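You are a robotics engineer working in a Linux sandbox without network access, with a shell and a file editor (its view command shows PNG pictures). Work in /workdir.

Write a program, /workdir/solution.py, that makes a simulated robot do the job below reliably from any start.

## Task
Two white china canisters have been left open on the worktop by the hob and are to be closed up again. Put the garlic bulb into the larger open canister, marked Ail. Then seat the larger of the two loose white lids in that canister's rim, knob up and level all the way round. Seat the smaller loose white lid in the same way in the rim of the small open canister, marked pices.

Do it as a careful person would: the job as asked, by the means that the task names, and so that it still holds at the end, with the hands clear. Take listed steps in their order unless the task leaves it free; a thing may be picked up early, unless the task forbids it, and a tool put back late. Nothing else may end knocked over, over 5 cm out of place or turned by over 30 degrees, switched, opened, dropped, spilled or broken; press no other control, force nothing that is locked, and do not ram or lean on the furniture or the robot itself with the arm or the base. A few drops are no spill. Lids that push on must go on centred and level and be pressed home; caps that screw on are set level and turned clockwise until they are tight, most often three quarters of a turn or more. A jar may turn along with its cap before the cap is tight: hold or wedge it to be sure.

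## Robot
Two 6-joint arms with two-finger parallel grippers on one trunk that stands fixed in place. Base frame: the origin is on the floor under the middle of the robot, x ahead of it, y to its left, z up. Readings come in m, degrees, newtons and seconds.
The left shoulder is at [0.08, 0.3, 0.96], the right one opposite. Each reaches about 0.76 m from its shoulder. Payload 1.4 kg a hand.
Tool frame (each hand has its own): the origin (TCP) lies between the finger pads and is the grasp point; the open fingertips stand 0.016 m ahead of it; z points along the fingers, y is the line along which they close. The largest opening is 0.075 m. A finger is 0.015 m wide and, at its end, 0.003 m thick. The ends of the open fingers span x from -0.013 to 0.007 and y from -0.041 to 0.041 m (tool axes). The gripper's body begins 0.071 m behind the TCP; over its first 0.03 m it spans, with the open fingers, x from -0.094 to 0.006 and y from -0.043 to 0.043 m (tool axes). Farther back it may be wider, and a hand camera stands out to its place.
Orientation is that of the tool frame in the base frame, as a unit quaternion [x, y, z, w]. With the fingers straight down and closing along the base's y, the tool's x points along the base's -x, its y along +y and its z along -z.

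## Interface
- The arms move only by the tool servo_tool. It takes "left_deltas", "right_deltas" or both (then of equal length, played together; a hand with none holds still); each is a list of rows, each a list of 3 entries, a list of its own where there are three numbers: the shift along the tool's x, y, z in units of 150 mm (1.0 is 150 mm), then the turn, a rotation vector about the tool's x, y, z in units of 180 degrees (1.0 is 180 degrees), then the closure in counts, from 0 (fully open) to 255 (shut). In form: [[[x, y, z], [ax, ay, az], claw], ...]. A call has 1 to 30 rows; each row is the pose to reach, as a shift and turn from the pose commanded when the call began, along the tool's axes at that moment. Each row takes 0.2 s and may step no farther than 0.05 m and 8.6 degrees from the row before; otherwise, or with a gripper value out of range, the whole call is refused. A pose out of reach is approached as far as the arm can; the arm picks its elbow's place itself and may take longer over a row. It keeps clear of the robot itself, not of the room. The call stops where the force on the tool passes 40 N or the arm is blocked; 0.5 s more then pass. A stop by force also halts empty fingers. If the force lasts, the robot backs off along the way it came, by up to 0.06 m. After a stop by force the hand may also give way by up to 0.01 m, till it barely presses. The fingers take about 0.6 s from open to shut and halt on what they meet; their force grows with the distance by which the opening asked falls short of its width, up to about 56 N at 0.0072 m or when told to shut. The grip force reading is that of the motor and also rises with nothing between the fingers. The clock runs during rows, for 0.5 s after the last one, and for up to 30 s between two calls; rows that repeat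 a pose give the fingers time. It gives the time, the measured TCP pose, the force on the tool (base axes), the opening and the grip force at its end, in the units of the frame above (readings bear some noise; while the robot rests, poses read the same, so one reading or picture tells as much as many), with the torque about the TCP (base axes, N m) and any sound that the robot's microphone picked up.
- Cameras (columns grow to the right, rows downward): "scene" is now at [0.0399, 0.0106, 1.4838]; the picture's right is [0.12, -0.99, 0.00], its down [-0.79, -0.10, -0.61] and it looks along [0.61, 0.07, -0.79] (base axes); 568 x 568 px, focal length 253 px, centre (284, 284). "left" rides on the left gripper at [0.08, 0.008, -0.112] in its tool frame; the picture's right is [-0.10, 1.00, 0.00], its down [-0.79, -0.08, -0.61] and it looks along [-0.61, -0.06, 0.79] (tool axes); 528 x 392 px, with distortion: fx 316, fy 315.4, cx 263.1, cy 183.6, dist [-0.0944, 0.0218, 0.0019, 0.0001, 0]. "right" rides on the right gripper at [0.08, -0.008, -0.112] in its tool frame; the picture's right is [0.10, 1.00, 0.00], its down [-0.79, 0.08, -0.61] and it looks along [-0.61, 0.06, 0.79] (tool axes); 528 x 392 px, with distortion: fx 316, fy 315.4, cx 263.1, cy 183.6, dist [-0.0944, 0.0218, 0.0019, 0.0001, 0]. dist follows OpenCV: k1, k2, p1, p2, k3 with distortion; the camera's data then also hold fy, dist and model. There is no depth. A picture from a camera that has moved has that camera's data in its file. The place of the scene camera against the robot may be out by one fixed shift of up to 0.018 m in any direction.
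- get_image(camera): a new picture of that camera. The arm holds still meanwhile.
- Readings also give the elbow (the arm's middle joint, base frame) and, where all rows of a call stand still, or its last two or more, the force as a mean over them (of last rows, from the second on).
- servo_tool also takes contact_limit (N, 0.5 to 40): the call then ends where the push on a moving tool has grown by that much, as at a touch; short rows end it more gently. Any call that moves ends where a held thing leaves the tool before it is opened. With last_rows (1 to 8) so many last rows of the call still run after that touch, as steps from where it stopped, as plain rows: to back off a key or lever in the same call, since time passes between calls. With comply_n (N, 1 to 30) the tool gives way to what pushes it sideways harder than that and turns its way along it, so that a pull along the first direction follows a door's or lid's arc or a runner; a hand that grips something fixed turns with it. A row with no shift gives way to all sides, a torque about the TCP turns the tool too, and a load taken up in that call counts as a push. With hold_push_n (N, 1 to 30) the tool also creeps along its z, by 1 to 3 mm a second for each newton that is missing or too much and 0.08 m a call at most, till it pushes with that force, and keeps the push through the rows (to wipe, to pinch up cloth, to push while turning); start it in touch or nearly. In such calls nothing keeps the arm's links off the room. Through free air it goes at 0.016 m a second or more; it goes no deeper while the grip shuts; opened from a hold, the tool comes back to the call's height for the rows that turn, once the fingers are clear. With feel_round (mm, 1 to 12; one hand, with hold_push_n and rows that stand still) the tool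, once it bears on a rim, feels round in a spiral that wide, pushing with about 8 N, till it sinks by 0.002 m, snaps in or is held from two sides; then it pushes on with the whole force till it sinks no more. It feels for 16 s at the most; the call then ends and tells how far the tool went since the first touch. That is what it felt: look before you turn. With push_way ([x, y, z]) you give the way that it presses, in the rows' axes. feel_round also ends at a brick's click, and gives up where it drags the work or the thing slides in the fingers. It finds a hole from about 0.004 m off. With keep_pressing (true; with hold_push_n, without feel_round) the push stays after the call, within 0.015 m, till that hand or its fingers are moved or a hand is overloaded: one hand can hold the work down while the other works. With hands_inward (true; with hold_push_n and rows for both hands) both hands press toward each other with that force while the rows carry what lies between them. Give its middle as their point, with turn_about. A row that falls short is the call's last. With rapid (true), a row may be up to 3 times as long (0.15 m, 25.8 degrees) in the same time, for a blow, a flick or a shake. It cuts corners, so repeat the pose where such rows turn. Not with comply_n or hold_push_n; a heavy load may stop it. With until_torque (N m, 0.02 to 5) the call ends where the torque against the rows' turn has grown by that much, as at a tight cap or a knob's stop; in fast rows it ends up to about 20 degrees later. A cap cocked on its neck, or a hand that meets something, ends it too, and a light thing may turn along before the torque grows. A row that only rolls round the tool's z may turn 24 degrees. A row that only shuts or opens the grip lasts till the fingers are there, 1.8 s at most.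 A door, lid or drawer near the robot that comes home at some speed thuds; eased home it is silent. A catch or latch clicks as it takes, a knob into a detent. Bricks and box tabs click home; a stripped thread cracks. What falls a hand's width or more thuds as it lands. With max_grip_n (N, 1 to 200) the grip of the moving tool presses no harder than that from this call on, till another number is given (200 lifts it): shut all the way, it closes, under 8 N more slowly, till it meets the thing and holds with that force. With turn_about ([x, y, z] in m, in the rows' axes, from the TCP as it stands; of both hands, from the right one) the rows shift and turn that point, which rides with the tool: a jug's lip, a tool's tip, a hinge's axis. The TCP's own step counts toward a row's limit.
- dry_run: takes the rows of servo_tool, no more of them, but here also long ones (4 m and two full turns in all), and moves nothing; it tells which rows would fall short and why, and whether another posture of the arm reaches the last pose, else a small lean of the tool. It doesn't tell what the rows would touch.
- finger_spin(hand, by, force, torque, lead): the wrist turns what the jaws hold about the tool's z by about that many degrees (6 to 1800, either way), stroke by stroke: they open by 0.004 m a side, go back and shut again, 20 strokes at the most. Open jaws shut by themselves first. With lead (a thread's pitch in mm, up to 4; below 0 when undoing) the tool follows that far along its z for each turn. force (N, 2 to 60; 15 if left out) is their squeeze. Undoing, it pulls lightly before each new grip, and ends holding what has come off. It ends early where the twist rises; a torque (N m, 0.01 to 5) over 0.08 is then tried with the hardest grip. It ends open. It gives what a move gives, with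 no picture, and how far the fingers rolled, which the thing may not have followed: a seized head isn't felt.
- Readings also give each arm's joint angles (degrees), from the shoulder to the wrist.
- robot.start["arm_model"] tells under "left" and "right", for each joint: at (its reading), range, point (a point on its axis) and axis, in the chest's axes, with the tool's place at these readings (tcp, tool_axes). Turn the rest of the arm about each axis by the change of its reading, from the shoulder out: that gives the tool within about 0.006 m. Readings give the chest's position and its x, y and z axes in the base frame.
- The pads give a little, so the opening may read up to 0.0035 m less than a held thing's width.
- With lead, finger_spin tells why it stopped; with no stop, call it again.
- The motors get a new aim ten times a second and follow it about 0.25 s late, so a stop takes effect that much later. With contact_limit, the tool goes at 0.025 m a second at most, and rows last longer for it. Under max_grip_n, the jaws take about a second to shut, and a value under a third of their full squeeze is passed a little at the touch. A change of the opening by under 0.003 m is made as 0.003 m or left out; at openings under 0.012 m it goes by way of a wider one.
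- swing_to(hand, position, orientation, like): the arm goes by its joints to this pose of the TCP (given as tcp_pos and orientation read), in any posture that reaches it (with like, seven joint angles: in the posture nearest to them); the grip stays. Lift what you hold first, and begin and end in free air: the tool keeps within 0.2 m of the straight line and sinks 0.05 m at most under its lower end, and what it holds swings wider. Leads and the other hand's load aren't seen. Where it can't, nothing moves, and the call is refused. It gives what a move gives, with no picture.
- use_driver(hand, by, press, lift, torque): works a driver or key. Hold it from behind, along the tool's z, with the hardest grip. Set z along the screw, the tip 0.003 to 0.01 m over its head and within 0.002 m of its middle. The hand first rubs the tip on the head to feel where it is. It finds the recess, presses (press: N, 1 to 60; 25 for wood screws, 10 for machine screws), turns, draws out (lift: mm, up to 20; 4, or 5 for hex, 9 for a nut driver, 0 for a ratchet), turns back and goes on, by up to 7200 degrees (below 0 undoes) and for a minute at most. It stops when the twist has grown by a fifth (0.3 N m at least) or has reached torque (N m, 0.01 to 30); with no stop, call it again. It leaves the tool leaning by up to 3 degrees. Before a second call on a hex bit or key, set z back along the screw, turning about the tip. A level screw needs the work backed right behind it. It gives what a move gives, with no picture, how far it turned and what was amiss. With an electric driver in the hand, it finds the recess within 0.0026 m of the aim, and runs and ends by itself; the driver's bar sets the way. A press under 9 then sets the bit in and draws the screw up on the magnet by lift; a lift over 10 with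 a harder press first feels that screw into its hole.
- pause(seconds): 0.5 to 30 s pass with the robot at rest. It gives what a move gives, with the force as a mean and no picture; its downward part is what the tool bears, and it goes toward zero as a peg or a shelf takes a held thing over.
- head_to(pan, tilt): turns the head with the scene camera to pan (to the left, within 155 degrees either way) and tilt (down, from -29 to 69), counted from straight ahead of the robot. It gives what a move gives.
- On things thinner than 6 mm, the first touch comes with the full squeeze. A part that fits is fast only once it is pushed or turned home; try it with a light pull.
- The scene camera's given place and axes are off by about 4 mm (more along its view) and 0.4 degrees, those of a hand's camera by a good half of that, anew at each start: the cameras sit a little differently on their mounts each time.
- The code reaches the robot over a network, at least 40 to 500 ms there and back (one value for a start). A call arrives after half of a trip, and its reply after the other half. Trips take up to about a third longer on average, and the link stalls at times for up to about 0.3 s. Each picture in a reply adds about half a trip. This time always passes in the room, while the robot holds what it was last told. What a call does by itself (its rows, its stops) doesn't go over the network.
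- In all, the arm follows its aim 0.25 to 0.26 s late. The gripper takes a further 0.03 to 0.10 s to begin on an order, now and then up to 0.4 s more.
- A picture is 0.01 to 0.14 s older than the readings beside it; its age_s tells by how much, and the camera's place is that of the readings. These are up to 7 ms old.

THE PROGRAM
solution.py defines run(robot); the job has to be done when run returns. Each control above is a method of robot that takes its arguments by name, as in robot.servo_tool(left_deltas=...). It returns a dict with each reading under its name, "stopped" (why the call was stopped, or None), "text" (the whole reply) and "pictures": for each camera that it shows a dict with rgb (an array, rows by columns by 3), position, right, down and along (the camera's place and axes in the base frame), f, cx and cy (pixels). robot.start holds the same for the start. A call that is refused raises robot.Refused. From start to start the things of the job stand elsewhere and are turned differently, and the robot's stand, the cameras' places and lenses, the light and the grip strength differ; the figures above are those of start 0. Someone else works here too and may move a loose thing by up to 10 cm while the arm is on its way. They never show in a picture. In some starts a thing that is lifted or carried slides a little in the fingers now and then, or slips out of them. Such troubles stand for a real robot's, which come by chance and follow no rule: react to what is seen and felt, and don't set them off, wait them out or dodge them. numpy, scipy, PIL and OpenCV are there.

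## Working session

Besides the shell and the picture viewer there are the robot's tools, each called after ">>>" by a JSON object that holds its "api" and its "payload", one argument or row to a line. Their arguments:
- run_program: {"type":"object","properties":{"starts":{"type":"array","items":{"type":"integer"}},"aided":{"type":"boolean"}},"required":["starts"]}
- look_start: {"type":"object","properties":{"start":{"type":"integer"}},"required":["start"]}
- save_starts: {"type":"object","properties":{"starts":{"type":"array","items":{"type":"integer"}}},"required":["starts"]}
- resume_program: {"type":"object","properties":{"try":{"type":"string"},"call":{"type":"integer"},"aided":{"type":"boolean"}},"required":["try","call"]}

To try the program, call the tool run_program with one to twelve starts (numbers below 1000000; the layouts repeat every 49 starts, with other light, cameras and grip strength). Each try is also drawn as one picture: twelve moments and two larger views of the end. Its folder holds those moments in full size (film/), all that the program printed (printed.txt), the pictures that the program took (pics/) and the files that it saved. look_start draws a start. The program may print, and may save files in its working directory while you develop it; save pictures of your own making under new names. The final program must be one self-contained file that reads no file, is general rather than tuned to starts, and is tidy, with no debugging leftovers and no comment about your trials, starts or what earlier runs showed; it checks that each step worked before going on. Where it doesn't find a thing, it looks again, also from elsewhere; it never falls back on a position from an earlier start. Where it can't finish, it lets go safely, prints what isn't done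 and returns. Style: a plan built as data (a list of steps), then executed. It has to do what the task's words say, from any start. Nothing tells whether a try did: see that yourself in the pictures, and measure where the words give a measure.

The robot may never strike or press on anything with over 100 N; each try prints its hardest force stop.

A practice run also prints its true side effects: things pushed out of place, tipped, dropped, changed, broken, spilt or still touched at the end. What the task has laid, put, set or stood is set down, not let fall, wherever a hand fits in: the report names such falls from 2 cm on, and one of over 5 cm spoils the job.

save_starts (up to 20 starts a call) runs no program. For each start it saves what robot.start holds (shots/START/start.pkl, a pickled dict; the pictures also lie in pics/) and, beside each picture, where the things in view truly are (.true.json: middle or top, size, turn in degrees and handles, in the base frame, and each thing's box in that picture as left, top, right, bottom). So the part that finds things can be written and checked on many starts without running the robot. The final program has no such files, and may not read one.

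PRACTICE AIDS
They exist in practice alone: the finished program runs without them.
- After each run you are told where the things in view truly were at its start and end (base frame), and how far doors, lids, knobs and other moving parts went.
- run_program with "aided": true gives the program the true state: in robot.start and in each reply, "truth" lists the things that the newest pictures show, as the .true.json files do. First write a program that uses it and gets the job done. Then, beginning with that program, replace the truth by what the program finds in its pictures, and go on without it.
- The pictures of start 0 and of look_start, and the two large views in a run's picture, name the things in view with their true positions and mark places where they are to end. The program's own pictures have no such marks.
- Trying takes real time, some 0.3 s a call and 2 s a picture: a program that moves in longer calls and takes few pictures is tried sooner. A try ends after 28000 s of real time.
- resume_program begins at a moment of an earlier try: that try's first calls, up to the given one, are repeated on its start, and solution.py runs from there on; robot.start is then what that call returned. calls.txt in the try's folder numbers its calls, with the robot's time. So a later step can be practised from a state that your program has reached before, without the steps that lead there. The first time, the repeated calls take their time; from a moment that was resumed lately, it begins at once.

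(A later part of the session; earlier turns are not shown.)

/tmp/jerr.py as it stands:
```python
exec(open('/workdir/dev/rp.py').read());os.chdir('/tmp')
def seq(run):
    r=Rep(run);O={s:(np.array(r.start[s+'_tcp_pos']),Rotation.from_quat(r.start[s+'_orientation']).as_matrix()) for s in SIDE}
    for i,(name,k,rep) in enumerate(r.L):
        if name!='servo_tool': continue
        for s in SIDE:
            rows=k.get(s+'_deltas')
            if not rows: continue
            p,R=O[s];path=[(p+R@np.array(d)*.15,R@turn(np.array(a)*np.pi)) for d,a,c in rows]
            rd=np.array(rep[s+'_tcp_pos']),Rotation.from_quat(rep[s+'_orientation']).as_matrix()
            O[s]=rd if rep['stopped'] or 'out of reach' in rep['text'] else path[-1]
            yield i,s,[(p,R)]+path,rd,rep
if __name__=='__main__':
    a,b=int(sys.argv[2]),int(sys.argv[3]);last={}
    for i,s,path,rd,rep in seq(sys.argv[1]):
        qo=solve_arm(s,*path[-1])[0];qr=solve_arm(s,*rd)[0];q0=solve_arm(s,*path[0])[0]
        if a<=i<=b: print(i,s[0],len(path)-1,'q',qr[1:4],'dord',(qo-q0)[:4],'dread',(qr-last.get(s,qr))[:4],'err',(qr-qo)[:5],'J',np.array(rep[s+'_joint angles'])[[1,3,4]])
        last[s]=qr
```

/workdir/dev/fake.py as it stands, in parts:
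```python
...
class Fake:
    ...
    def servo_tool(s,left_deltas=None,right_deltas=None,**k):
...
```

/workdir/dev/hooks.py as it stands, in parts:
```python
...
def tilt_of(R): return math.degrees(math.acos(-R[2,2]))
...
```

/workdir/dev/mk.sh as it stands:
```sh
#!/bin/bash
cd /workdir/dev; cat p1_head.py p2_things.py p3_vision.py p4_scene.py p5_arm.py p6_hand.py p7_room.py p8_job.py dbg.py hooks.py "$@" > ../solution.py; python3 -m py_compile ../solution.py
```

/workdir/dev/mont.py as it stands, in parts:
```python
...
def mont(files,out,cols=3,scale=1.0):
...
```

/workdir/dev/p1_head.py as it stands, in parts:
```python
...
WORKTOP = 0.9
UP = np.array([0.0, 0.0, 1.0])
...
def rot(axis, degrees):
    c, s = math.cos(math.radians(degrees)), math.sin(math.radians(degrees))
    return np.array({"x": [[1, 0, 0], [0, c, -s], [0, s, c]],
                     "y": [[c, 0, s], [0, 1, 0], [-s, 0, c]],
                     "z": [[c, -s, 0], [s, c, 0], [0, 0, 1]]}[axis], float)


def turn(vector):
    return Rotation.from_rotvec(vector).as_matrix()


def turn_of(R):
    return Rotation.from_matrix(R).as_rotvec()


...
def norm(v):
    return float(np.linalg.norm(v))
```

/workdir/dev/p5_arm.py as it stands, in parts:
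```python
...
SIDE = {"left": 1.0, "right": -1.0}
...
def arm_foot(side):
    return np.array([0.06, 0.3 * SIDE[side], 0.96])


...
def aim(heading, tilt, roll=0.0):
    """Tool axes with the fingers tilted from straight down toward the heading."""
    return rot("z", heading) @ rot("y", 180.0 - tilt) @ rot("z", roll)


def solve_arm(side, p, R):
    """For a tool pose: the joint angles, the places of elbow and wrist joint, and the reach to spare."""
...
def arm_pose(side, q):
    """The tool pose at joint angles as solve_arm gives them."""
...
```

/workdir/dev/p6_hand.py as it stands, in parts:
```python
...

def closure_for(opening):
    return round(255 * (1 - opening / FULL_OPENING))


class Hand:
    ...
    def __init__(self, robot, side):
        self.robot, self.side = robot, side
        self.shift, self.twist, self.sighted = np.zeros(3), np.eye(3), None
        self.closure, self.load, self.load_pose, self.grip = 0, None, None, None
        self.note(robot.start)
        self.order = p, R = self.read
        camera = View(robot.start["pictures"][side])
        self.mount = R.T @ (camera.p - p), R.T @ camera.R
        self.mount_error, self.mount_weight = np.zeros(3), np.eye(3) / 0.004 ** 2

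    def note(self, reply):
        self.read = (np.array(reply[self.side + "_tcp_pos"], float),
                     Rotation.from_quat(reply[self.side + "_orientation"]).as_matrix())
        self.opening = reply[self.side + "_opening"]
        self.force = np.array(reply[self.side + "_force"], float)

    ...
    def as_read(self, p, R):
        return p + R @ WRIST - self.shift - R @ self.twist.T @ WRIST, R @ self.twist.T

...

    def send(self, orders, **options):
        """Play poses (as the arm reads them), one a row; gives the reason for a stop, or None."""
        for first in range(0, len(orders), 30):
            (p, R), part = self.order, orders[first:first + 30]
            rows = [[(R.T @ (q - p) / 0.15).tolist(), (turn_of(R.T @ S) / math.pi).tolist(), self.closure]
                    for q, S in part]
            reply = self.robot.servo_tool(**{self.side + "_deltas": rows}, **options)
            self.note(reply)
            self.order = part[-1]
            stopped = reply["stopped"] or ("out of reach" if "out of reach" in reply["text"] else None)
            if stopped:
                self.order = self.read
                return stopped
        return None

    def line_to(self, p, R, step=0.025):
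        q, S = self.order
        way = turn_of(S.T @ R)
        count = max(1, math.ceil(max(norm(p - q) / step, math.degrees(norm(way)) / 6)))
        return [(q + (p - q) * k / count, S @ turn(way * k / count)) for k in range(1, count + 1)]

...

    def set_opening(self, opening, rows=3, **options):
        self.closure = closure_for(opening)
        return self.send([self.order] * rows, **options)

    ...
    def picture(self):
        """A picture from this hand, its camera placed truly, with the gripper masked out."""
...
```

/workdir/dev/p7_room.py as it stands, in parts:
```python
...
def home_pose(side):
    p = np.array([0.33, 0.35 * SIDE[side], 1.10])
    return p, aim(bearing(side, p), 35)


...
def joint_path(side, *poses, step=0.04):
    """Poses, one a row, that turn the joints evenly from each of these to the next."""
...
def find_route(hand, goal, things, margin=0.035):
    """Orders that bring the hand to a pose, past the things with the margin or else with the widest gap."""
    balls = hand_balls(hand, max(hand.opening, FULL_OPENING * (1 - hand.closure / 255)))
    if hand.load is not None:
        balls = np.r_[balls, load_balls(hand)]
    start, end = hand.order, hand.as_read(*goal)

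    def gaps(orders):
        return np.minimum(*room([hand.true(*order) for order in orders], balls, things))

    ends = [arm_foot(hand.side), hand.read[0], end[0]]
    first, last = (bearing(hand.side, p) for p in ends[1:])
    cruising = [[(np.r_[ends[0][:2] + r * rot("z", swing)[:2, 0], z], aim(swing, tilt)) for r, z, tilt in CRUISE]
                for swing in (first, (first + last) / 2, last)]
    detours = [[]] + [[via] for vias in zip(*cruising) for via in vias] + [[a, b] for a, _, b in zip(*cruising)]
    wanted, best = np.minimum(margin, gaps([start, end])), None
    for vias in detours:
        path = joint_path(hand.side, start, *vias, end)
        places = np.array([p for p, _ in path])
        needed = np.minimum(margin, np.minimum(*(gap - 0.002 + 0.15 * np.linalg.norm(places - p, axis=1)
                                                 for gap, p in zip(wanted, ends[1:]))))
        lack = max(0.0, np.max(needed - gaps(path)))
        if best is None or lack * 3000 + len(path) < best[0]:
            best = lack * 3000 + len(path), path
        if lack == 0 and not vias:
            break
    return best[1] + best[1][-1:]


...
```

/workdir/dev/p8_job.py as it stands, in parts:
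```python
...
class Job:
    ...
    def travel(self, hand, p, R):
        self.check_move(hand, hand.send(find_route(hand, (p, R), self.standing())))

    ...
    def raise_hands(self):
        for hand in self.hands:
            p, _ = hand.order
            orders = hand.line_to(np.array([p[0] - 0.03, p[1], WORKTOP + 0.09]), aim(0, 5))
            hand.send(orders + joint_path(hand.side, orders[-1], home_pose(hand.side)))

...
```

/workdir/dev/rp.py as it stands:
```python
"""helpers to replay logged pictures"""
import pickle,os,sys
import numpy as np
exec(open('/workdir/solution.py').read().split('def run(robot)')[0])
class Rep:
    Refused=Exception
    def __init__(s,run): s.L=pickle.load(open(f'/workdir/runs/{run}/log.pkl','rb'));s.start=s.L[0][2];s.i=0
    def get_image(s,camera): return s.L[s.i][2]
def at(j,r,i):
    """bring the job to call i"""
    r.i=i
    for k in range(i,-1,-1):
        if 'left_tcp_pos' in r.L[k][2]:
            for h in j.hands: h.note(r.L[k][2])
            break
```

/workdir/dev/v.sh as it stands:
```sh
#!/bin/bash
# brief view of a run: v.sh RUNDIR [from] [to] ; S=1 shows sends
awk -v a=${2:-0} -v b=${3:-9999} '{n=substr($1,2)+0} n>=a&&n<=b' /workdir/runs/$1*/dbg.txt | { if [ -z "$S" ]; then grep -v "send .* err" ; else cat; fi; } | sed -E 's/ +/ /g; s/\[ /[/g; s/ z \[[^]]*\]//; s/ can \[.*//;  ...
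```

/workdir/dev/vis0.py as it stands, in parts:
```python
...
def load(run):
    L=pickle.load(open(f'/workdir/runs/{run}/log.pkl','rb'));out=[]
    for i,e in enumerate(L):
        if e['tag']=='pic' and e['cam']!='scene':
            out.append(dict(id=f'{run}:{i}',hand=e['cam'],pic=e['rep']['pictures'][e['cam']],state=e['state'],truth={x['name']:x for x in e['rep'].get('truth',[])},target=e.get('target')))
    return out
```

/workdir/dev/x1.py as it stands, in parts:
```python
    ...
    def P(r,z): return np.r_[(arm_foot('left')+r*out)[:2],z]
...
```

```bash
cd /workdir; S=1 W=190 dev/v.sh 013_start24 100 160 | grep -v survey; python3 - <<'E'
import pickle
L=pickle.load(open('runs/013_start24/log.pkl','rb'))
n=0
for i,(a,k,r) in enumerate(L):
    if r.get('stopped') and n<2: n+=1;print(i,r['text'][:500].replace('\n',' | '));print([x for x in r.keys()])
E
```

```text
[100 182s] send left 14 err [2.2 1.9 6.1] 0.9deg spare 151 q4 17 F [0.3 0.5 2.1] op 75.0 
[101 182s] look left lc:0.70/0.53 sc:0.63/0.53 sl:0.62/1.00 sc:0.53/0.49 shift [8.3 9.4 -5.6] tilt 48 
[102 184s] send left 3 err [2.1 3.2 7.3] 0.6deg spare 175 q4 -2 F [-2.2 0.6 1.4] op 75.0 
[103 184s] look left lc?:0.44/0.57 sc:0.53/0.55 sl:0.64/1.00 sc:0.63/0.47 shift [9.1 9. -8.8] tilt 56 
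[104 186s] send left 3 err [-1.4 1.2 2. ] 0.6deg spare 169 q4 -8 F [-6.4 1.4 -0.4] op 62.3 
[105 187s] send left 2 stopped in row 2 (left hand): the held thing left the tool; the comman err [-0.6 -0.2 2.6] 0.5deg spare 164 q4 -6 F [-2.8 0.3 0.5] op 49.0 
[105 187s] TROUBLE the left hand stopped in row 2 (left hand): the held thing left the tool; the commanded pose is now the measured one
[106 189s] send left 3 err [0.1 0.3 0.5] 0.2deg spare 165 q4 -6 F [0.1 0.8 0.6] op 49.0 
[107 190s] send left 4 err [1.3 -1.4 -3.7] 0.3deg spare 163 q4 1 F [2.1 -0.8 -1.3] op 49.0 
[108 194s] send left 16 err [0.3 -1.7 -4.3] 0.9deg spare 126 q4 63 F [0.6 -0.5 -2. ] op 75.0 
[109 194s] PLAN small lid cost 6.3 left h 0.029 way [-38.3 56. ] off bearing -24 off axis 41 None
[110 198s] send left 14 err [0.1 2.5 2.5] 0.6deg spare 154 q4 14 F [-2.4 0.1 -0.2] op 75.0 
[111 198s] look left lc:0.65/0.55 sc:0.54/0.41 sl:0.66/1.00 sc:0.63/0.49 shift [9.2 7.9 -6.8] tilt 48 
[112 200s] send left 3 err [1.2 2. 4.5] 1.0deg spare 171 q4 -1 F [0.1 0.3 2.3] op 75.0 
[113 200s] look left lc:0.66/0.55 sc:0.53/0.58 sl:0.61/0.98 sc:0.65/0.47 shift [10.5 7.9 -9.6] tilt 57 
[114 202s] send left 3 err [-0.4 3.8 2.4] 0.7deg spare 167 q4 -6 F [-3.2 0.2 2.6] op 60.1 
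[115 203s] send left 2 stopped in row 2 (left hand): the held thing left the tool; the comman err [0.8 2.5 3.8] 0.6deg spare 165 q4 -6 F [3.2 -0.5 0.9] op 48.7 
[115 203s] TROUBLE the left hand stopped in row 2 (left hand): the held thing left the tool; the commanded pose is now the measured one
[116 205s] send left 3 err [-0.1 0.6 0. ] 0.2deg spare 165 q4 -6 F [0.2 0.5 0.3] op 48.7 
[117 206s] send left 4 err [2.4 0. -6. ] 0.4deg spare 164 q4 2 F [3.3 -0.5 -1. ] op 48.7 
[118 210s] send left 16 err [1.4 -2.5 -4.8] 1.0deg spare 125 q4 63 F [0. -0.8 -2.3] op 74.7 
[119 210s] PLAN small lid cost 6.1 left h 0.029 way [-38.4 56. ] off bearing -24 off axis 41 None
[120 215s] send left 14 err [0. 3.4 5.2] 0.7deg spare 154 q4 15 F [-2.5 0.9 0.8] op 74.7 
[121 215s] look left lc:0.71/0.53 sc:0.64/0.46 sl:0.93/1.00 sc:0.69/0.48 shift [15.9 4.2 -10.5] tilt 48 
[122 217s] send left 3 err [2.9 2.4 4.5] 0.9deg spare 180 q4 -1 F [2.1 0.1 1.2] op 74.7 
[123 217s] look left lc:0.82/0.53 sc:0.74/0.55 sl:0.85/0.96 sc:0.78/0.42 shift [17.4 4.1 -11.7] tilt 56 
[124 218s] send left 3 err [-1.2 0.9 2.6] 0.4deg spare 180 q4 -7 F [-6.4 0.6 -0.1] op 60.5 
[125 220s] send left 2 err [-2.8 -0.6 0.9] 0.6deg spare 177 q4 -7 F [-6.3 1.5 -1. ] op 48.7 
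[126 221s] send left 2 err [-2.1 -1.8 2. ] 0.8deg spare 175 q4 -6 F [-3.9 1.1 -0.7] op 48.7 
[127 221s] look left lc:0.73/0.37 sc:0.86/0.45 sl:0.80/0.68 sc:0.79/0.27 shift [17.4 3.6 -11.4] tilt 56 
[128 225s] send left 5 err [-0.6 -0.9 3.3] 0.5deg spare 175 q4 -6 F [-2.6 0.4 -0.1] op 17.0 {'max_grip_n': 25}
[129 227s] send left 4 err [-2.2 -0.9 -13.7] 1.5deg spare 160 q4 2 F [2.9 -0.1 -3.3] op 17.0 
[130 227s] look left lc:0.75/0.28 sc:0.75/0.44 sc?:0.85/0.10 shift [18. 3.4 -12.9] tilt 54 LOAD 0.77 0.75 grip [2.6 0.4 3. ] lean 1.6 yaw 10 TRUE [0.545, 0.17, 0.941] yaw 9 tilt 2
[130 227s] PUT [-9.8 68. ] tilt now 54
[131 230s] send left 10 err [-3.1 1.7 -2.9] 0.7deg spare 13 q4 53 F [-8.9 4.2 -5.9] op 17.0 
[132 230s] look left lc:0.78/0.83 sc:0.90/0.35 sc:0.88/0.56 shift [14.2 11.1 -14.4] tilt 43 LOAD 0.91 0.75 grip [2.8 0.3 2.7] lean 13.2 yaw 37 TRUE [0.591, 0.138, 1.05] yaw 37 tilt 14
[132 230s] PUT [-10. 68.] tilt now 43
[133 234s] send left 8 err [-0.9 -0.2 26. ] 3.6deg spare 3 q4 22 F [-11.5 3.6 -2.6] op 17.0 
[134 235s] send left 3 err [1.8 -1.1 12.5] 2.4deg spare 4 q4 23 F [-10.7 2.6 -3.5] op 17.0 
[135 235s] look left lc?:0.46/0.15 sc:0.69/0.26 sc:0.65/0.80 shift [5.2 8.1 -20.7] tilt 66 LOAD 0.91 0.74 grip [2.6 0.3 2.8] lean 6.3 yaw 38 TRUE [0.722, 0.097, 1.008] yaw 38 tilt 5
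[135 235s] REL est [-16.3 0.9 8.1] lean 6.3 dyaw 0 TRUE [-16. 2. 7.5] lean 5 dyaw 1
[136 237s] send left 2 stopped in row 2 (left hand): the force on the tool passed its limit a err [-2.1 -2.5 0.8] 2.0deg spare -2 q4 28 F [-0.6 1.3 -1.8] op 17.0 
[136 237s] TROUBLE the left hand stopped in row 2 (left hand): the force on the tool passed its limit at 40 N (the readings are from after the stop); the commanded pose is now the measured o
[137 239s] send left 4 stopped in row 4 (left hand): the force on the tool passed its limit a err [1.8 -0.3 -35.8] 4.2deg spare 5 q4 22 F [4. -1.2 0.2] op 16.7 
[137 239s] TROUBLE the left hand stopped in row 4 (left hand): the force on the tool passed its limit at 40 N (the readings are from after the stop); the commanded pose is now the measured o
[138 241s] send left 4 stopped in row 4 (left hand): the force on the tool passed its limit a err [-2.9 1.4 -40.2] 5.9deg spare 3 q4 30 F [5.3 -2.4 0.7] op 16.7 
[138 241s] TROUBLE the left hand stopped in row 4 (left hand): the force on the tool passed its limit at 40 N (the readings are from after the stop); the commanded pose is now the measured o
[139 242s] send left 4 err [1. -0.2 11.7] 1.6deg spare 9 q4 36 F [8.5 -2.5 3.8] op 16.7 
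[140 247s] send left 19 err [-1.2 0.1 0. ] 2.1deg spare 113 q4 65 F [1.9 -0.5 0.8] op 16.7 
[141 247s] PUT [-10.5 72. ] tilt now 37
[142 252s] send left 18 err [-5.4 3.5 16.1] 2.4deg spare 15 q4 48 F [-7. 3.8 -5.5] op 16.7 
[143 252s] look left lc:0.69/0.57 sc:0.95/0.64 sc:0.82/0.57 shift [13.3 8.7 -14.5] tilt 50 LOAD 0.59 0.78 grip [4.2 -0.1 3.3] lean 29.6 yaw 41 TRUE [0.601, 0.127, 1.077] yaw 45 tilt 25
[143 252s] PUT [-12.6 79.7] tilt now 50
[144 255s] send left 8 err [-3.6 0.6 13.7] 1.2deg spare 35 q4 -8 F [-8.5 3.7 -2.6] op 16.7 
[145 256s] send left 2 err [1.1 -2.1 7.5] 1.0deg spare 40 q4 -11 F [6.9 -2.2 -0.2] op 16.7 
[146 256s] look left lc?:0.42/0.06 sc:0.83/0.16 sc:0.76/0.37 shift [14.1 4.4 -17.5] tilt 79 LOAD 0.56 0.79 grip [4.4 0.5 2.6] lean 1.5 yaw 32 TRUE [0.744, 0.087, 1.023] yaw 38 tilt 4
[146 256s] REL est [2.8 -7.1 19.1] lean 1.5 dyaw -6 TRUE [6. -9. 22.5] lean 4 dyaw 0
[147 258s] send left 2 err [2.2 -1.6 -0.5] 0.4deg spare 49 q4 -15 F [10.6 -3.5 1. ] op 16.7 
[148 259s] send left 2 err [1. 0.8 3.7] 0.7deg spare 51 q4 -16 F [7.6 -4.1 -1. ] op 16.7 
[149 261s] send left 2 err [-1. 1.3 7.2] 1.1deg spare 49 q4 -15 F [2.6 -0.3 -0.5] op 16.7 
[150 262s] send left 2 err [-2.4 1.2 17.3] 1.8deg spare 47 q4 -14 F [-3.6 1.2 -1.6] op 16.7 
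[151 263s] send left 2 err [-2.2 2.8 22. ] 2.3deg spare 47 q4 -14 F [1.3 -0.8 1. ] op 16.7 
[152 263s] look left sc:0.92/0.16 sc:0.86/0.47 shift [13.9 4.7 -16. ] tilt 80 LOAD 0.50 0.74 grip [-5. -3.1 9.3] lean 15.8 yaw 32 TRUE [0.742, 0.096, 1.023] yaw 39 tilt 5
[152 263s] REL est [8.4 -4.1 27.2] lean 15.8 dyaw -6 TRUE [4. 0. 22.5] lean 5 dyaw 1
[153 265s] send left 2 err [3.5 -0.9 10. ] 1.9deg spare 63 q4 -18 F [9.3 -2.2 0.7] op 16.7 
[154 266s] send left 2 err [3.9 -1.5 4.1] 1.3deg spare 67 q4 -18 F [6.9 -2. -1. ] op 16.7 
[155 267s] send left 2 err [2. -1.6 7.2] 1.4deg spare 67 q4 -18 F [5.6 -2.9 0.1] op 16.7 
[156 268s] send left 2 err [0.2 -1.2 9.7] 1.4deg spare 66 q4 -18 F [0.7 -1.4 -0.6] op 16.7 
[157 270s] send left 2 err [-1.6 -0.7 12.1] 1.5deg spare 66 q4 -18 F [-0.1 -0.2 -0.9] op 16.7 
[158 271s] send left 2 err [-1.6 -0.5 18.4] 1.5deg spare 67 q4 -20 F [-6. 1.8 -0.3] op 16.7 
[159 272s] send left 2 err [0.5 -0.4 23.5] 2.2deg spare 69 q4 -21 F [-1. 0.9 2. ] op 16.7 
[160 272s] look left lc:0.75/0.14 sc:0.74/0.25 sc:0.85/0.50 shift [16.3 2.8 -16.1] tilt 81 LOAD 0.57 0.79 grip [-13. -7.2 17.7] lean 15.8 yaw 33 TRUE [0.728, 0.1, 1.01] yaw 40 tilt 2
[160 272s] REL est [9.7 -10.6 20.9] lean 15.8 dyaw -6 TRUE [-4. 0. 9.5] lean 2 dyaw -4
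105 time: 187.3 | left_tcp_pos: [0.5564, 0.1573, 0.9522] | left_orientation: [0.301, 0.803, -0.158, 0.49] | left_force: [-2.8, 0.3, 0.5] | left_torque: [0.04, 0.09, -0.02] | left_opening: 0.049 | left_grip_force: 0.1 | left_joint angles: [9.4, 19.4, 0.0, 108.2, -6.3, 64.7, -17.2] | left_elbow: [0.1659, 0.282, 1.2089] | right_tcp_pos: [0.3362, -0.3581, 1.103] | right_orientation: [0.065, 0.95, -0.044, 0.303] | right_force: [2.3, 1.3, 1.9] | right_torque: [0.01, -0.08, -0.01] | right_opening: 0.075 | right_grip_force: 0.1 | right_
['stopped', 'text', 'time', 'left_tcp_pos', 'left_orientation', 'left_force', 'left_torque', 'left_opening', 'left_grip_force', 'left_joint angles', 'left_elbow', 'right_tcp_pos', 'right_orientation', 'right_force', 'right_torque', 'right_opening', 'right_grip_force', 'right_joint angles', 'right_elbow', "left joints allow a turn about the tool's z of", 'chest position', 'chest axes', 'head pan, tilt', 'stopped in row 2 (left hand)', 'truth', 'pictures']
115 time: 203.2 | left_tcp_pos: [0.5547, 0.1574, 0.9538] | left_orientation: [0.3, 0.802, -0.165, 0.489] | left_force: [3.2, -0.5, 0.9] | left_torque: [0.06, 0.09, 0.0] | left_opening: 0.0487 | left_grip_force: 0.1 | left_joint angles: [9.2, 19.1, 0.0, 108.2, -5.9, 63.8, -17.0] | left_elbow: [0.1648, 0.2829, 1.21] | right_tcp_pos: [0.3364, -0.3579, 1.103] | right_orientation: [0.065, 0.95, -0.044, 0.303] | right_force: [0.3, 0.2, -0.1] | right_torque: [0.04, 0.0, 0.01] | right_opening: 0.075 | right_grip_force: 0.2 | right_joint
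['stopped', 'text', 'time', 'left_tcp_pos', 'left_orientation', 'left_force', 'left_torque', 'left_opening', 'left_grip_force', 'left_joint angles', 'left_elbow', 'right_tcp_pos', 'right_orientation', 'right_force', 'right_torque', 'right_opening', 'right_grip_force', 'right_joint angles', 'right_elbow', "left joints allow a turn about the tool's z of", 'chest position', 'chest axes', 'head pan, tilt', 'stopped in row 2 (left hand)', 'truth', 'pictures']
```

```bash
cd /workdir; cat > /tmp/held.py <<'E'
exec(open('/workdir/dev/rp.py').read());os.chdir('/tmp')
np.set_printoptions(precision=1,suppress=True)
r=Rep(sys.argv[1]);j=Job(r);a,b=int(sys.argv[2]),int(sys.argv[3])
for i,(name,k,rep) in enumerate(r.L):
    if name=='get_image' and k['camera']!='scene' and a<=i<=b:
        at(j,r,i);h=j.hands[k['camera']=='right']
        if h.opening>0.03: continue
        h.picture();p,R=h.read
        x=min((x for x in rep['truth'] if 'lid' in x['name']),key=lambda x:norm(np.array(x['centre'])-p))
        d=np.array(x['centre'])-p;q,_,sp=solve_arm(h.side,p,R)
        print(i,h.side[0],'lid-tcp world',d*1000,'tool',R.T@d*1000,'tilt %.0f lidtilt %d'%(tilt_of(R),x['tilt']),'q',q,'sp %.0f'%(sp*1000),'z %.3f'%p[2])
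E
python3 /tmp/held.py 013_start24 70 160; grep -E "^\[(130|132|135|143|146) " runs/013_start24/dbg.txt | grep look | sed -E 's/.*shift/shift/' | cut -c1-70
```

```text
shift [ 18.    3.4 -12.9] twist [ 0.4  5.9 -3.5] tilt 54 LOAD 0.77 0.7
shift [ 14.2  11.1 -14.4] twist [-1.3  6.4  0.1] tilt 43 LOAD 0.91 0.7
shift [  5.2   8.1 -20.7] twist [-1.6  5.8  1.5] tilt 66 LOAD 0.91 0.7
shift [ 13.3   8.7 -14.5] twist [-2.2  6.   0.4] tilt 50 LOAD 0.59 0.7
shift [ 14.1   4.4 -17.5] twist [-1.5  6.6  0.1] tilt 79 LOAD 0.56 0.7Traceback (most recent call last):
  File "/tmp/held.py", line 11, in <module>
    print(i,h.side[0],'lid-tcp world',d*1000,'tool',R.T@d*1000,'tilt %.0f lidtilt %d'%(tilt_of(R),x['tilt']),'q',q,'sp %.0f'%(sp*1000),'z %.3f'%p[2])
                                                                                       ^^^^^^^
NameError: name 'tilt_of' is not defined
```

```bash
cd /workdir; sed -i "s/^r=Rep/def tilt_of(R): return math.degrees(math.acos(-R[2,2]))\nr=Rep/" /tmp/held.py; python3 /tmp/held.py 013_start24 70 160; python3 /tmp/held.py 013_start18 38 90
```

```text
73 r lid-tcp world [  0.6  -2.8 -13. ] tool [10.7 -1.9  7.6] tilt 57 lidtilt 3 q [ 36.1  36.   78.1  15.5 -31.4  18.5] sp 79 z 0.954
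75 r lid-tcp world [-3.8  1.  -9.8] tool [9.6 3.2 3.2] tilt 56 lidtilt 4 q [ 13.3  28.8  58.5  37.7  13.1 -11.8] sp 39 z 1.091
78 r lid-tcp world [  1.   -1.7 -11.1] tool [10.6 -1.4  3.4] tilt 72 lidtilt 12 q [15.4 56.5 30.9 21.4 15.  -8.2] sp 6 z 1.060
83 r lid-tcp world [  0.7   0.2 -11.6] tool [10.9  0.4  4.2] tilt 72 lidtilt 12 q [15.9 55.4 33.9 19.  14.4 -8. ] sp 8 z 1.058
88 r lid-tcp world [ -0.3   2.1 -11.5] tool [10.6  2.5  4.4] tilt 72 lidtilt 9 q [15.7 54.5 38.8 15.3 14.9 -8.1] sp 12 z 1.043
90 r lid-tcp world [ -0.4   1.9 -11.2] tool [10.4  2.4  4. ] tilt 72 lidtilt 10 q [15.7 54.4 38.9 15.1 14.9 -8.1] sp 12 z 1.043
94 r lid-tcp world [ -0.5  -0.  -10.4] tool [10.   0.9  2.7] tilt 73 lidtilt 5 q [15.8 57.5 35.3 15.3 14.5 -8.3] sp 9 z 1.035
130 l lid-tcp world [  6.7   1.3 -38.4] tool [31.3  3.8 22.9] tilt 60 lidtilt 2 q [ -8.4  13.7 107.6   2.  -25.7  18.4] sp 163 z 0.979
132 l lid-tcp world [  0.6   9.6 -37.9] tool [30.   7.6 23.9] tilt 49 lidtilt 14 q [-20.   36.4  42.6  52.    7.8  -2.9] sp 16 z 1.088
135 l lid-tcp world [  0.9   5.9 -49.2] tool [46.7  6.2 15.5] tilt 71 lidtilt 5 q [-19.2  55.6  32.8  20.5   7.6  -2.8] sp 7 z 1.057
143 l lid-tcp world [  1.2   7.7 -38.3] tool [31.7  9.4 20.9] tilt 56 lidtilt 25 q [-19.7  33.4  45.6  44.9   6.1  -7. ] sp 20 z 1.115
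146 l lid-tcp world [ 17.   -1.1 -47.6] tool [46.1  3.9 20.4] tilt 85 lidtilt 4 q [-18.4  46.6  58.9 -11.    3.7  -1.1] sp 40 z 1.071
152 l lid-tcp world [ 19.4  -0.1 -45.5] tool [44.3  5.  21.5] tilt 87 lidtilt 5 q [-18.   44.5  64.3 -15.4   3.7  -0.7] sp 49 z 1.069
160 l lid-tcp world [ 18.   -0.9 -45.5] tool [44.4  4.  20.1] tilt 87 lidtilt 2 q [-17.8  41.3  72.9 -21.2   3.5  -0.8] sp 67 z 1.055
38 r lid-tcp world [  3.6  -5.  -24.6] tool [18.8 -5.6 16.2] tilt 47 lidtilt 1 q [43.2 22.3 90.8 19.5 -0.9 -0.9] sp 112 z 0.969
40 r lid-tcp world [ -2.  -2. -19.] tool [12.5 -1.1 14.5] tilt 33 lidtilt 15 q [32.4 26.  47.4 74.  -5.8  9. ] sp 22 z 1.099
43 r lid-tcp world [  1.4  -1.8 -23.8] tool [17.3 -2.  16.3] tilt 48 lidtilt 0 q [29.8 47.8 25.4 58.8 -7.7  6.1] sp 3 z 1.073
49 r lid-tcp world [  3.5  -3.4 -23.9] tool [16.5 -4.1 17.6] tilt 48 lidtilt 0 q [30.1 43.5 36.8 51.9 -8.3  6.5] sp 10 z 1.059
55 r lid-tcp world [  4.3  -3.3 -22.9] tool [15.2 -4.3 17.4] tilt 48 lidtilt 0 q [30.3 40.9 44.6 46.6 -8.2  6.6] sp 19 z 1.046
72 l lid-tcp world [  0.9   2.  -16. ] tool [10.2  1.7 12.4] tilt 40 lidtilt 3 q [-29.6  -8.5 123.   26.1   8.6  -7.9] sp 217 z 0.962
74 l lid-tcp world [ -1.4  -0.5 -14.1] tool [ 8.9 -1.3 10.9] tilt 35 lidtilt 8 q [-12.3  13.6  73.8  58.4  -6.7  11.5] sp 69 z 1.065
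77 l lid-tcp world [  2.6   1.  -14.7] tool [ 8.6  1.6 12.1] tilt 43 lidtilt 0 q [-14.4  42.4  39.6  55.6  -6.5   9.3] sp 13 z 1.042
81 l lid-tcp world [  2.    0.5 -16.8] tool [10.2  0.8 13.5] tilt 42 lidtilt 1 q [-14.8  40.5  46.2  51.2  -5.8   8.9] sp 21 z 1.027
86 l lid-tcp world [  1.1  -1.4 -15.9] tool [ 9.6 -1.2 12.7] tilt 43 lidtilt 1 q [-14.7  38.7  51.9  46.8  -6.2   9. ] sp 28 z 1.017
```

```bash
cd /workdir; cat > /tmp/raw.py <<'E'
import sys,pickle,cv2,numpy as np
sys.path.insert(0,'/workdir/dev');from mont import mont
import glob
ims=[]
for a in sys.argv[3:]:
    run,i=a.split(':');L=pickle.load(open(glob.glob(f'/workdir/runs/{run}*/log.pkl')[0],'rb'));P=L[int(i)][2]['pictures'];k=L[int(i)][1].get('camera') or 'scene';im=np.asarray(P[k]['rgb'])
    ims.append(np.ascontiguousarray(im[::-1,::-1] if k!='scene' else im))
mont(ims,'/tmp/m.png',int(sys.argv[1]),float(sys.argv[2]))
E
python3 /tmp/raw.py 2 1.5 013_start24:78 013_start24:97 013_start24:146 013_start24:103
```

```text
(no output)
```

View /tmp/m.png

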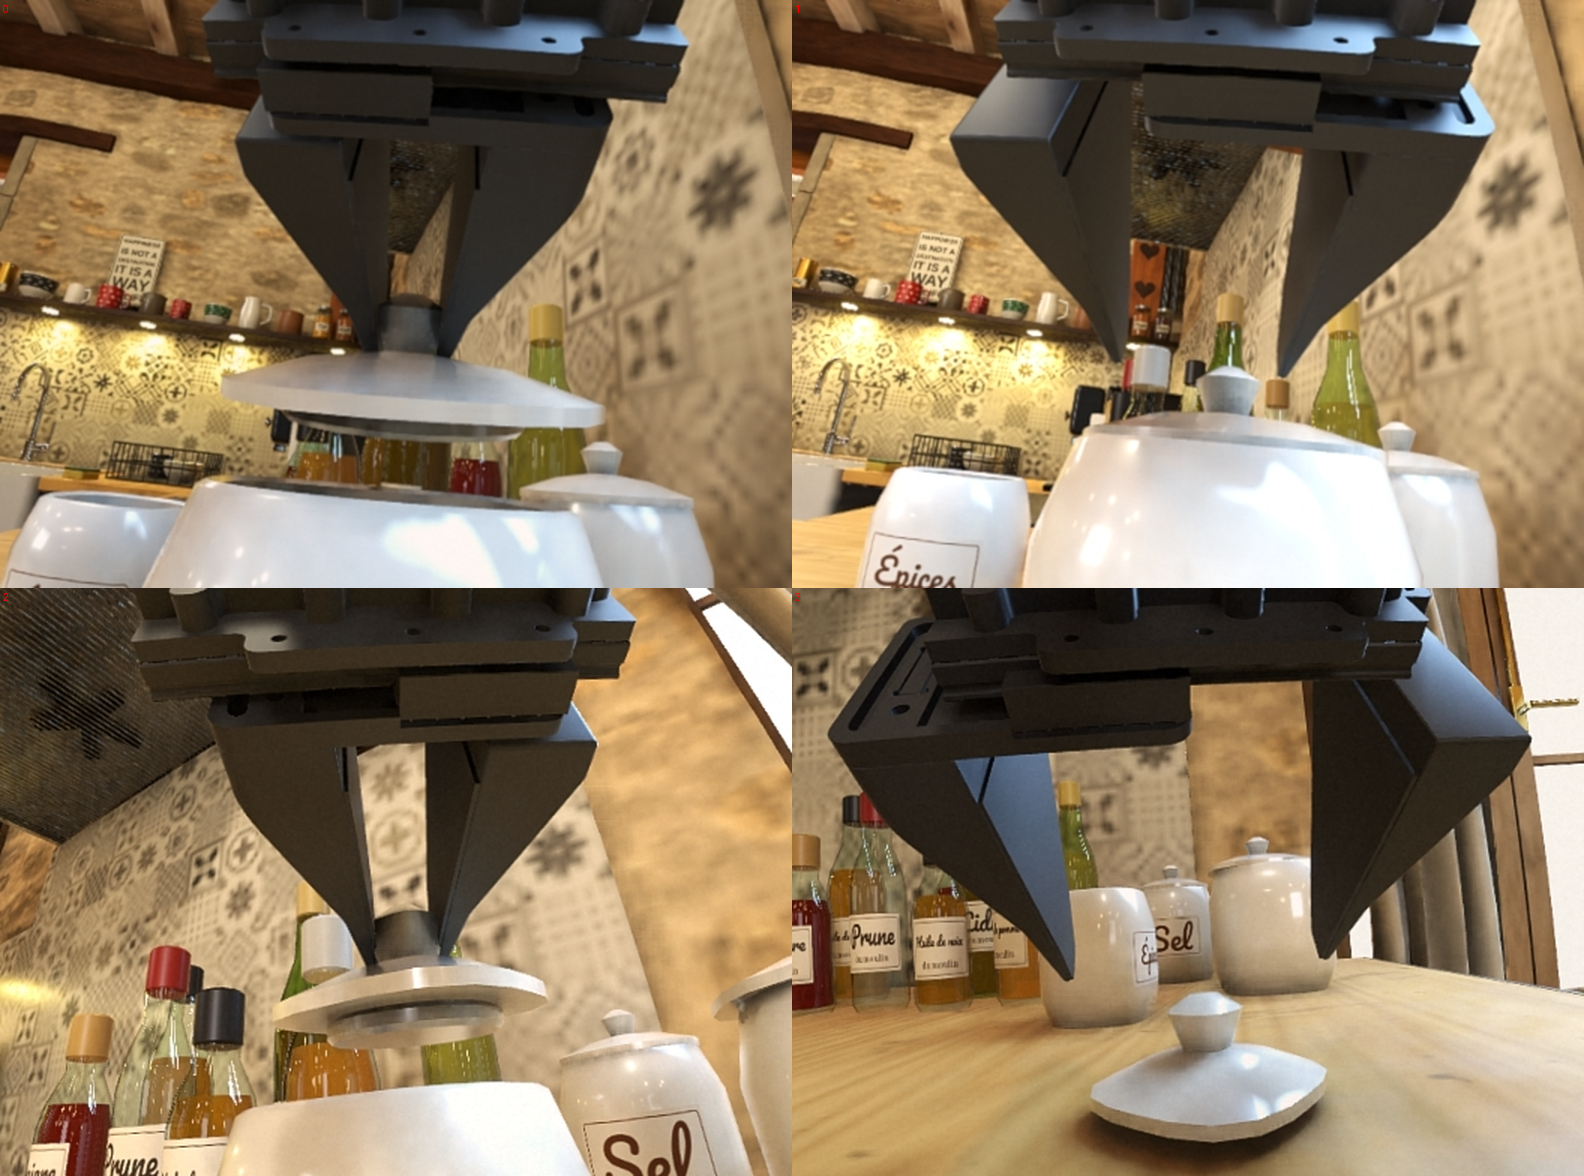

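```bash
cd /workdir; cat > /tmp/lag.py <<'E'
import sys;sys.argv=sys.argv[:1]+sys.argv[1:]
exec(open('/tmp/jerr.py').read().split("if __name__")[0])
np.set_printoptions(precision=2,suppress=True,linewidth=170)
import glob
for run in sys.argv[1:]:
    D={s:[] for s in SIDE};last={}
    for i,s,path,rd,rep in seq(run):
        qo=solve_arm(s,*path[-1])[0];qr,_,sp=solve_arm(s,*rd)
        if s in last and not rep['stopped'] and len(path)<7: D[s].append((qo-qr,qr-last[s],sp))
        last[s]=qr
    for s in SIDE:
        if len(D[s])<8: continue
        L=np.array([d[0] for d in D[s]]);M=np.array([d[1] for d in D[s]]);sp=np.array([d[2] for d in D[s]])
        for nm,m in (('fold',sp>.07),('far',sp<=.07)):
            f=lambda sg:np.array([np.median(L[m&(sg*M[:,j]>.3),j]) if (m&(sg*M[:,j]>.3)).sum()>1 else np.nan for j in range(6)])
            if m.sum()>4: print(run,s[0],nm,m.sum(),'dec',f(-1),'inc',f(1))
E
python3 /tmp/lag.py 009_start2 012_start18 013_start18 013_start24 007_start12 007_start0 015_start18 2>&1 | sed -E 's/ +/ /g'
```

```text
009_start2 r fold 10 dec [ nan -0.64 -0.66 -0.55 0. nan] inc [ nan 0.44 0.21 0.12 0.33 0.34]
009_start2 r far 41 dec [-0.25 -0.36 -2.4 0.26 -3.99 -0.29] inc [ nan 1.81 -0.94 2.79 0.64 1.14]
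012_start18 l fold 9 dec [ nan nan nan -0.48 0.06 nan] inc [0.29 0.55 0.09 nan nan 0.29]
012_start18 l far 6 dec [ nan nan nan -1.53 nan nan] inc [ nan nan 1.43 nan nan nan]
013_start18 l fold 12 dec [ nan -1.13 -0.69 0.67 0.14 nan] inc [0.16 0.53 0.43 0.58 nan 0.57]
013_start18 l far 18 dec [-0.03 -1.16 0.23 0.55 -0.13 -0.17] inc [ nan nan -0.65 0.18 0.4 nan]
013_start18 r far 13 dec [ nan -0.95 0.23 -0.44 -0.45 nan] inc [ nan nan 0.86 nan nan nan]
013_start24 l fold 21 dec [-0.1 -0.92 -0.28 0.39 0. -0.33] inc [0.3 0.55 0.41 0.66 0.06 nan]
013_start24 l far 41 dec [ nan -0.73 -1.16 0.25 -0.22 -0.31] inc [ nan 1.07 0.14 0.72 0.05 0.42]
013_start24 r fold 10 dec [-0.23 -0.5 -0.59 -0.34 nan -0.27] inc [ nan 1.04 0.69 0.51 nan nan]
013_start24 r far 15 dec [ nan -1.57 0.36 -0.8 -0.04 nan] inc [ nan 0.72 0.58 -0.95 nan nan]
Traceback (most recent call last):
 File "/tmp/lag.py", line 7, in <module>
 for i,s,path,rd,rep in seq(run):
 ~~~^^^^^
 File "<string>", line 3, in seq
 File "<string>", line 7, in __init__
KeyError: 2
```

```bash
cd /workdir/dev; cp -r /workdir/dev /workdir/dev_v1; python3 - <<'E'
s=open('p6_hand.py').read()
s=s.replace('''

def closure_for(opening):''','''# Degrees by which friction leaves each joint behind its order, turning backward and forward.
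LAG = np.array([[-0.2, -1.15, -0.55, -0.6, -0.25, -0.3], [0.25, 0.6, 0.8, 0.55, 0.3, 0.35]])


def closure_for(opening):''')
s=s.replace('''        self.closure, self.load, self.load_pose, self.grip = 0, None, None, None
''','''        self.closure, self.load, self.load_pose, self.grip = 0, None, None, None
        self.lag = LAG.copy()
''')
a=s.index('    def send(self');b=s.index('    def set_opening')
s=s[:a]+'''    def send(self, poses, **options):
        """Order poses (as the arm reads them), one a row; gives the reason for a stop, or None."""
        orders = [order for pair in zip([self.order] + poses, poses) for order in straight(*pair, 0.048, 8.4)]
        for first in range(0, len(orders), 30):
            (p, R), part = self.order, orders[first:first + 30]
            rows = [[(R.T @ (q - p) / 0.15).tolist(), (turn_of(R.T @ S) / math.pi).tolist(), self.closure]
                    for q, S in part]
            reply = self.robot.servo_tool(**{self.side + "_deltas": rows}, **options)
            self.note(reply)
            self.order = part[-1]
            stopped = reply["stopped"] or ("out of reach" if "out of reach" in reply["text"] else None)
            if stopped:
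                self.order = self.read
                return stopped
        return None

    def follow(self, path, learning=0.0):
        """Move through poses (as the arm reads them), with each joint ordered ahead by its lag."""
        last, way, orders = solve_arm(self.side, *self.read)[0], np.zeros(6), []
        for pose in path:
            q = solve_arm(self.side, *pose)[0]
            way, last = np.clip(way + (q - last) / (0.3 * LAG[1]), -1, 1), q
            q = q + self.lag.mean(0) + way * (self.lag[1] - self.lag[0]) / 2
            q[2] = max(q[2], 21.0)
            orders.append(arm_pose(self.side, q))
        stopped = self.send(orders + orders[-1:])
        missing = last - solve_arm(self.side, *self.read)[0]
        if not stopped:
            self.lag = np.clip(self.lag + learning * missing * [way < -0.9, way > 0.9], LAG - 1, LAG + 1)
        return stopped

    def nudge(self, p, R, learning=0.6):
        """Move straight to a pose, slowing down toward its end."""
        goal = self.as_read(p, R)
        path = straight(self.read, goal, 0.015, 5)
        return self.follow(path[:-1] + straight(([self.read] + path)[-2], goal, 0.004, 1.5), learning)

'''+s[b:]
s=s.replace('''def closure_for(opening):''','''def straight(first, last, step, degrees):
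    """Poses along the straight way from one pose to another, in steps no longer than these."""
    (p, R), shift, way = first, last[0] - first[0], turn_of(first[1].T @ last[1])
    count = max(1, math.ceil(max(norm(shift) / step, math.degrees(norm(way)) / degrees)))
    return [(p + shift * k / count, R @ turn(way * k / count)) for k in range(1, count + 1)]


def closure_for(opening):''')
open('p6_hand.py','w').write(s)
s=open('p8_job.py').read()
s=s.replace('''            p, _ = hand.order
            orders = hand.line_to(np.array([p[0] - 0.03, p[1], WORKTOP + 0.09]), aim(0, 5))
            hand.send(orders + joint_path(hand.side, orders[-1], home_pose(hand.side)))''','''            p, _ = hand.read
            path = straight(hand.read, (np.array([p[0] - 0.03, p[1], WORKTOP + 0.09]), aim(0, 5)), 0.025, 6)
            hand.follow(path + joint_path(hand.side, path[-1], home_pose(hand.side)))''')
s=s.replace('hand.send(find_route(','hand.follow(find_route(')
open('p8_job.py','w').write(s)
s=open('p7_room.py').read()
s=s.replace('start, end = hand.order, hand.as_read(*goal)','start, end = hand.read, hand.as_read(*goal)').replace('return best[1] + best[1][-1:]','return best[1]')
open('p7_room.py','w').write(s)
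E
cat > x1.py <<'E'
def _run(robot):
    job=Job(robot);job.raise_hands()
    f=open('x.txt','w')
    for h,hd in zip(job.hands[:1],(80,)):
      out=rot('z',hd)[:,0];side=np.cross(UP,out)
      def P(r,z,y=0): return np.r_[(arm_foot(h.side)+r*out+y*side)[:2],z]
      def rep(tag,g):
        e=(h.read[0]-g)*1000;q,_,sp=solve_arm(h.side,*h.read)
        print('%s er %.1f ey %.1f ez %.1f'%(tag,e@out,e@side,e[2]),'sp %.0f'%(sp*1000),np.round(h.lag[:,1:4].T.ravel(),1).tolist(),file=f)
      for r,t in ((.70,75),(.60,55),(.48,45)):
        R=aim(hd,t);h.lag=LAG.copy()
        h.follow(joint_path(h.side,h.read,(P(r-.1,1.1),aim(hd,t-15))));rep('far',P(r-.1,1.1))
        h.nudge(P(r-.005,1.08),R);rep('arrive',P(r-.005,1.08))
        for dr,z,y in ((0,1.06,.003),(0,1.06,.003),(.002,1.045,-.002),(.002,1.045,-.002),(-.002,1.045,0),(.003,1.045,0.002),(0,1.035,0),(0,1.025,0),(-.03,1.06,0)):
            g=P(r+dr,z,y);h.nudge(g,R);rep('%d %d'%(dr*1000,z*1000),g)
    f.close()
E
./mk.sh x1.py
```

```text
(no output)
```

>>> {"api": "run_program", "payload": {
  "starts": [18,67],
  "aided": true
}}

```text
start 18: the program ran to its end; ended at 72 s after 36 calls; force stops 0; side effects: none; picture: runs/016_start18/film.png
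truly, at the start (base frame, m): garlic bulb middle [0.49, 0.228, 0.926], turned -153.0 degrees; garlic canister middle [0.574, -0.027, 0.955], turned -68.0 degrees; garlic canister lid middle [0.445, 0.049, 0.918], turned -45.0 degrees; spice canister lid middle [0.383, 0.14, 0.918], turned -179.0 degrees; spice canister middle [0.602, 0.148, 0.944], turned 84.0 degrees; dishwasher program dial middle [0.459, -0.102, 0.777], turned to 0.0 degrees (shut 0.0, open 240.0); dishwasher power button middle [0.423, -0.053, 0.771], slid to -0.0 (shut 0.0, open 0.002); dishwasher start button middle [0.664, -0.294, 0.771], slid to -0.0 (shut 0.0, open 0.002); salt canister middle [0.75, -0.071, 0.955], turned -135.0 degrees; salt canister lid middle [0.75, -0.071, 1.022], turned -135.0 degrees
truly, at the end (base frame, m): garlic bulb middle [0.49, 0.228, 0.926], turned -153.0 degrees; garlic canister middle [0.574, -0.027, 0.955], turned -68.0 degrees; garlic canister lid middle [0.445, 0.049, 0.918], turned -45.0 degrees; spice canister lid middle [0.383, 0.14, 0.918], turned -179.0 degrees; spice canister middle [0.602, 0.148, 0.944], turned 84.0 degrees; dishwasher program dial middle [0.459, -0.102, 0.777], turned to 0.0 degrees (shut 0.0, open 240.0)
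truly, parts that move: dishwasher program dial turns from 0 (shut) to 240 (open) degrees: 0 at the start, 0 to 0 on the way, 0 at the end; dishwasher power button slides from 0 (shut) to 2 (open) mm: -0 at the start, -0 to -0 on the way, -0 at the end; dishwasher start button slides from 0 (shut) to 2 (open) mm: -0 at the start, -0 to -0 on the way, -0 at the end

start 67: the program ran to its end; ended at 66 s after 36 calls; force stops 0; side effects: none; picture: runs/016_start67/film.png
truly, at the start (base frame, m): garlic bulb middle [0.49, 0.228, 0.926], turned -153.0 degrees; garlic canister middle [0.574, -0.027, 0.955], turned -68.0 degrees; garlic canister lid middle [0.445, 0.049, 0.918], turned -45.0 degrees; spice canister lid middle [0.383, 0.14, 0.918], turned -179.0 degrees; spice canister middle [0.602, 0.148, 0.944], turned 84.0 degrees; dishwasher program dial middle [0.459, -0.102, 0.777], turned to 0.0 degrees (shut 0.0, open 240.0); dishwasher power button middle [0.423, -0.053, 0.771], slid to -0.0 (shut 0.0, open 0.002); salt canister middle [0.75, -0.071, 0.955], turned -135.0 degrees; salt canister lid middle [0.75, -0.071, 1.022], turned -135.0 degrees
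truly, at the end (base frame, m): garlic bulb middle [0.49, 0.228, 0.926], turned -153.0 degrees; garlic canister middle [0.574, -0.027, 0.955], turned -68.0 degrees; garlic canister lid middle [0.445, 0.049, 0.918], turned -45.0 degrees; spice canister lid middle [0.383, 0.14, 0.918], turned -179.0 degrees; spice canister middle [0.602, 0.148, 0.944], turned 84.0 degrees; dishwasher program dial middle [0.459, -0.102, 0.777], turned to 0.0 degrees (shut 0.0, open 240.0)
truly, parts that move: dishwasher program dial turns from 0 (shut) to 240 (open) degrees: 0 at the start, 0 to 0 on the way, 0 at the end; dishwasher power button slides from 0 (shut) to 2 (open) mm: -0 at the start, -0 to -0 on the way, -0 at the end
```

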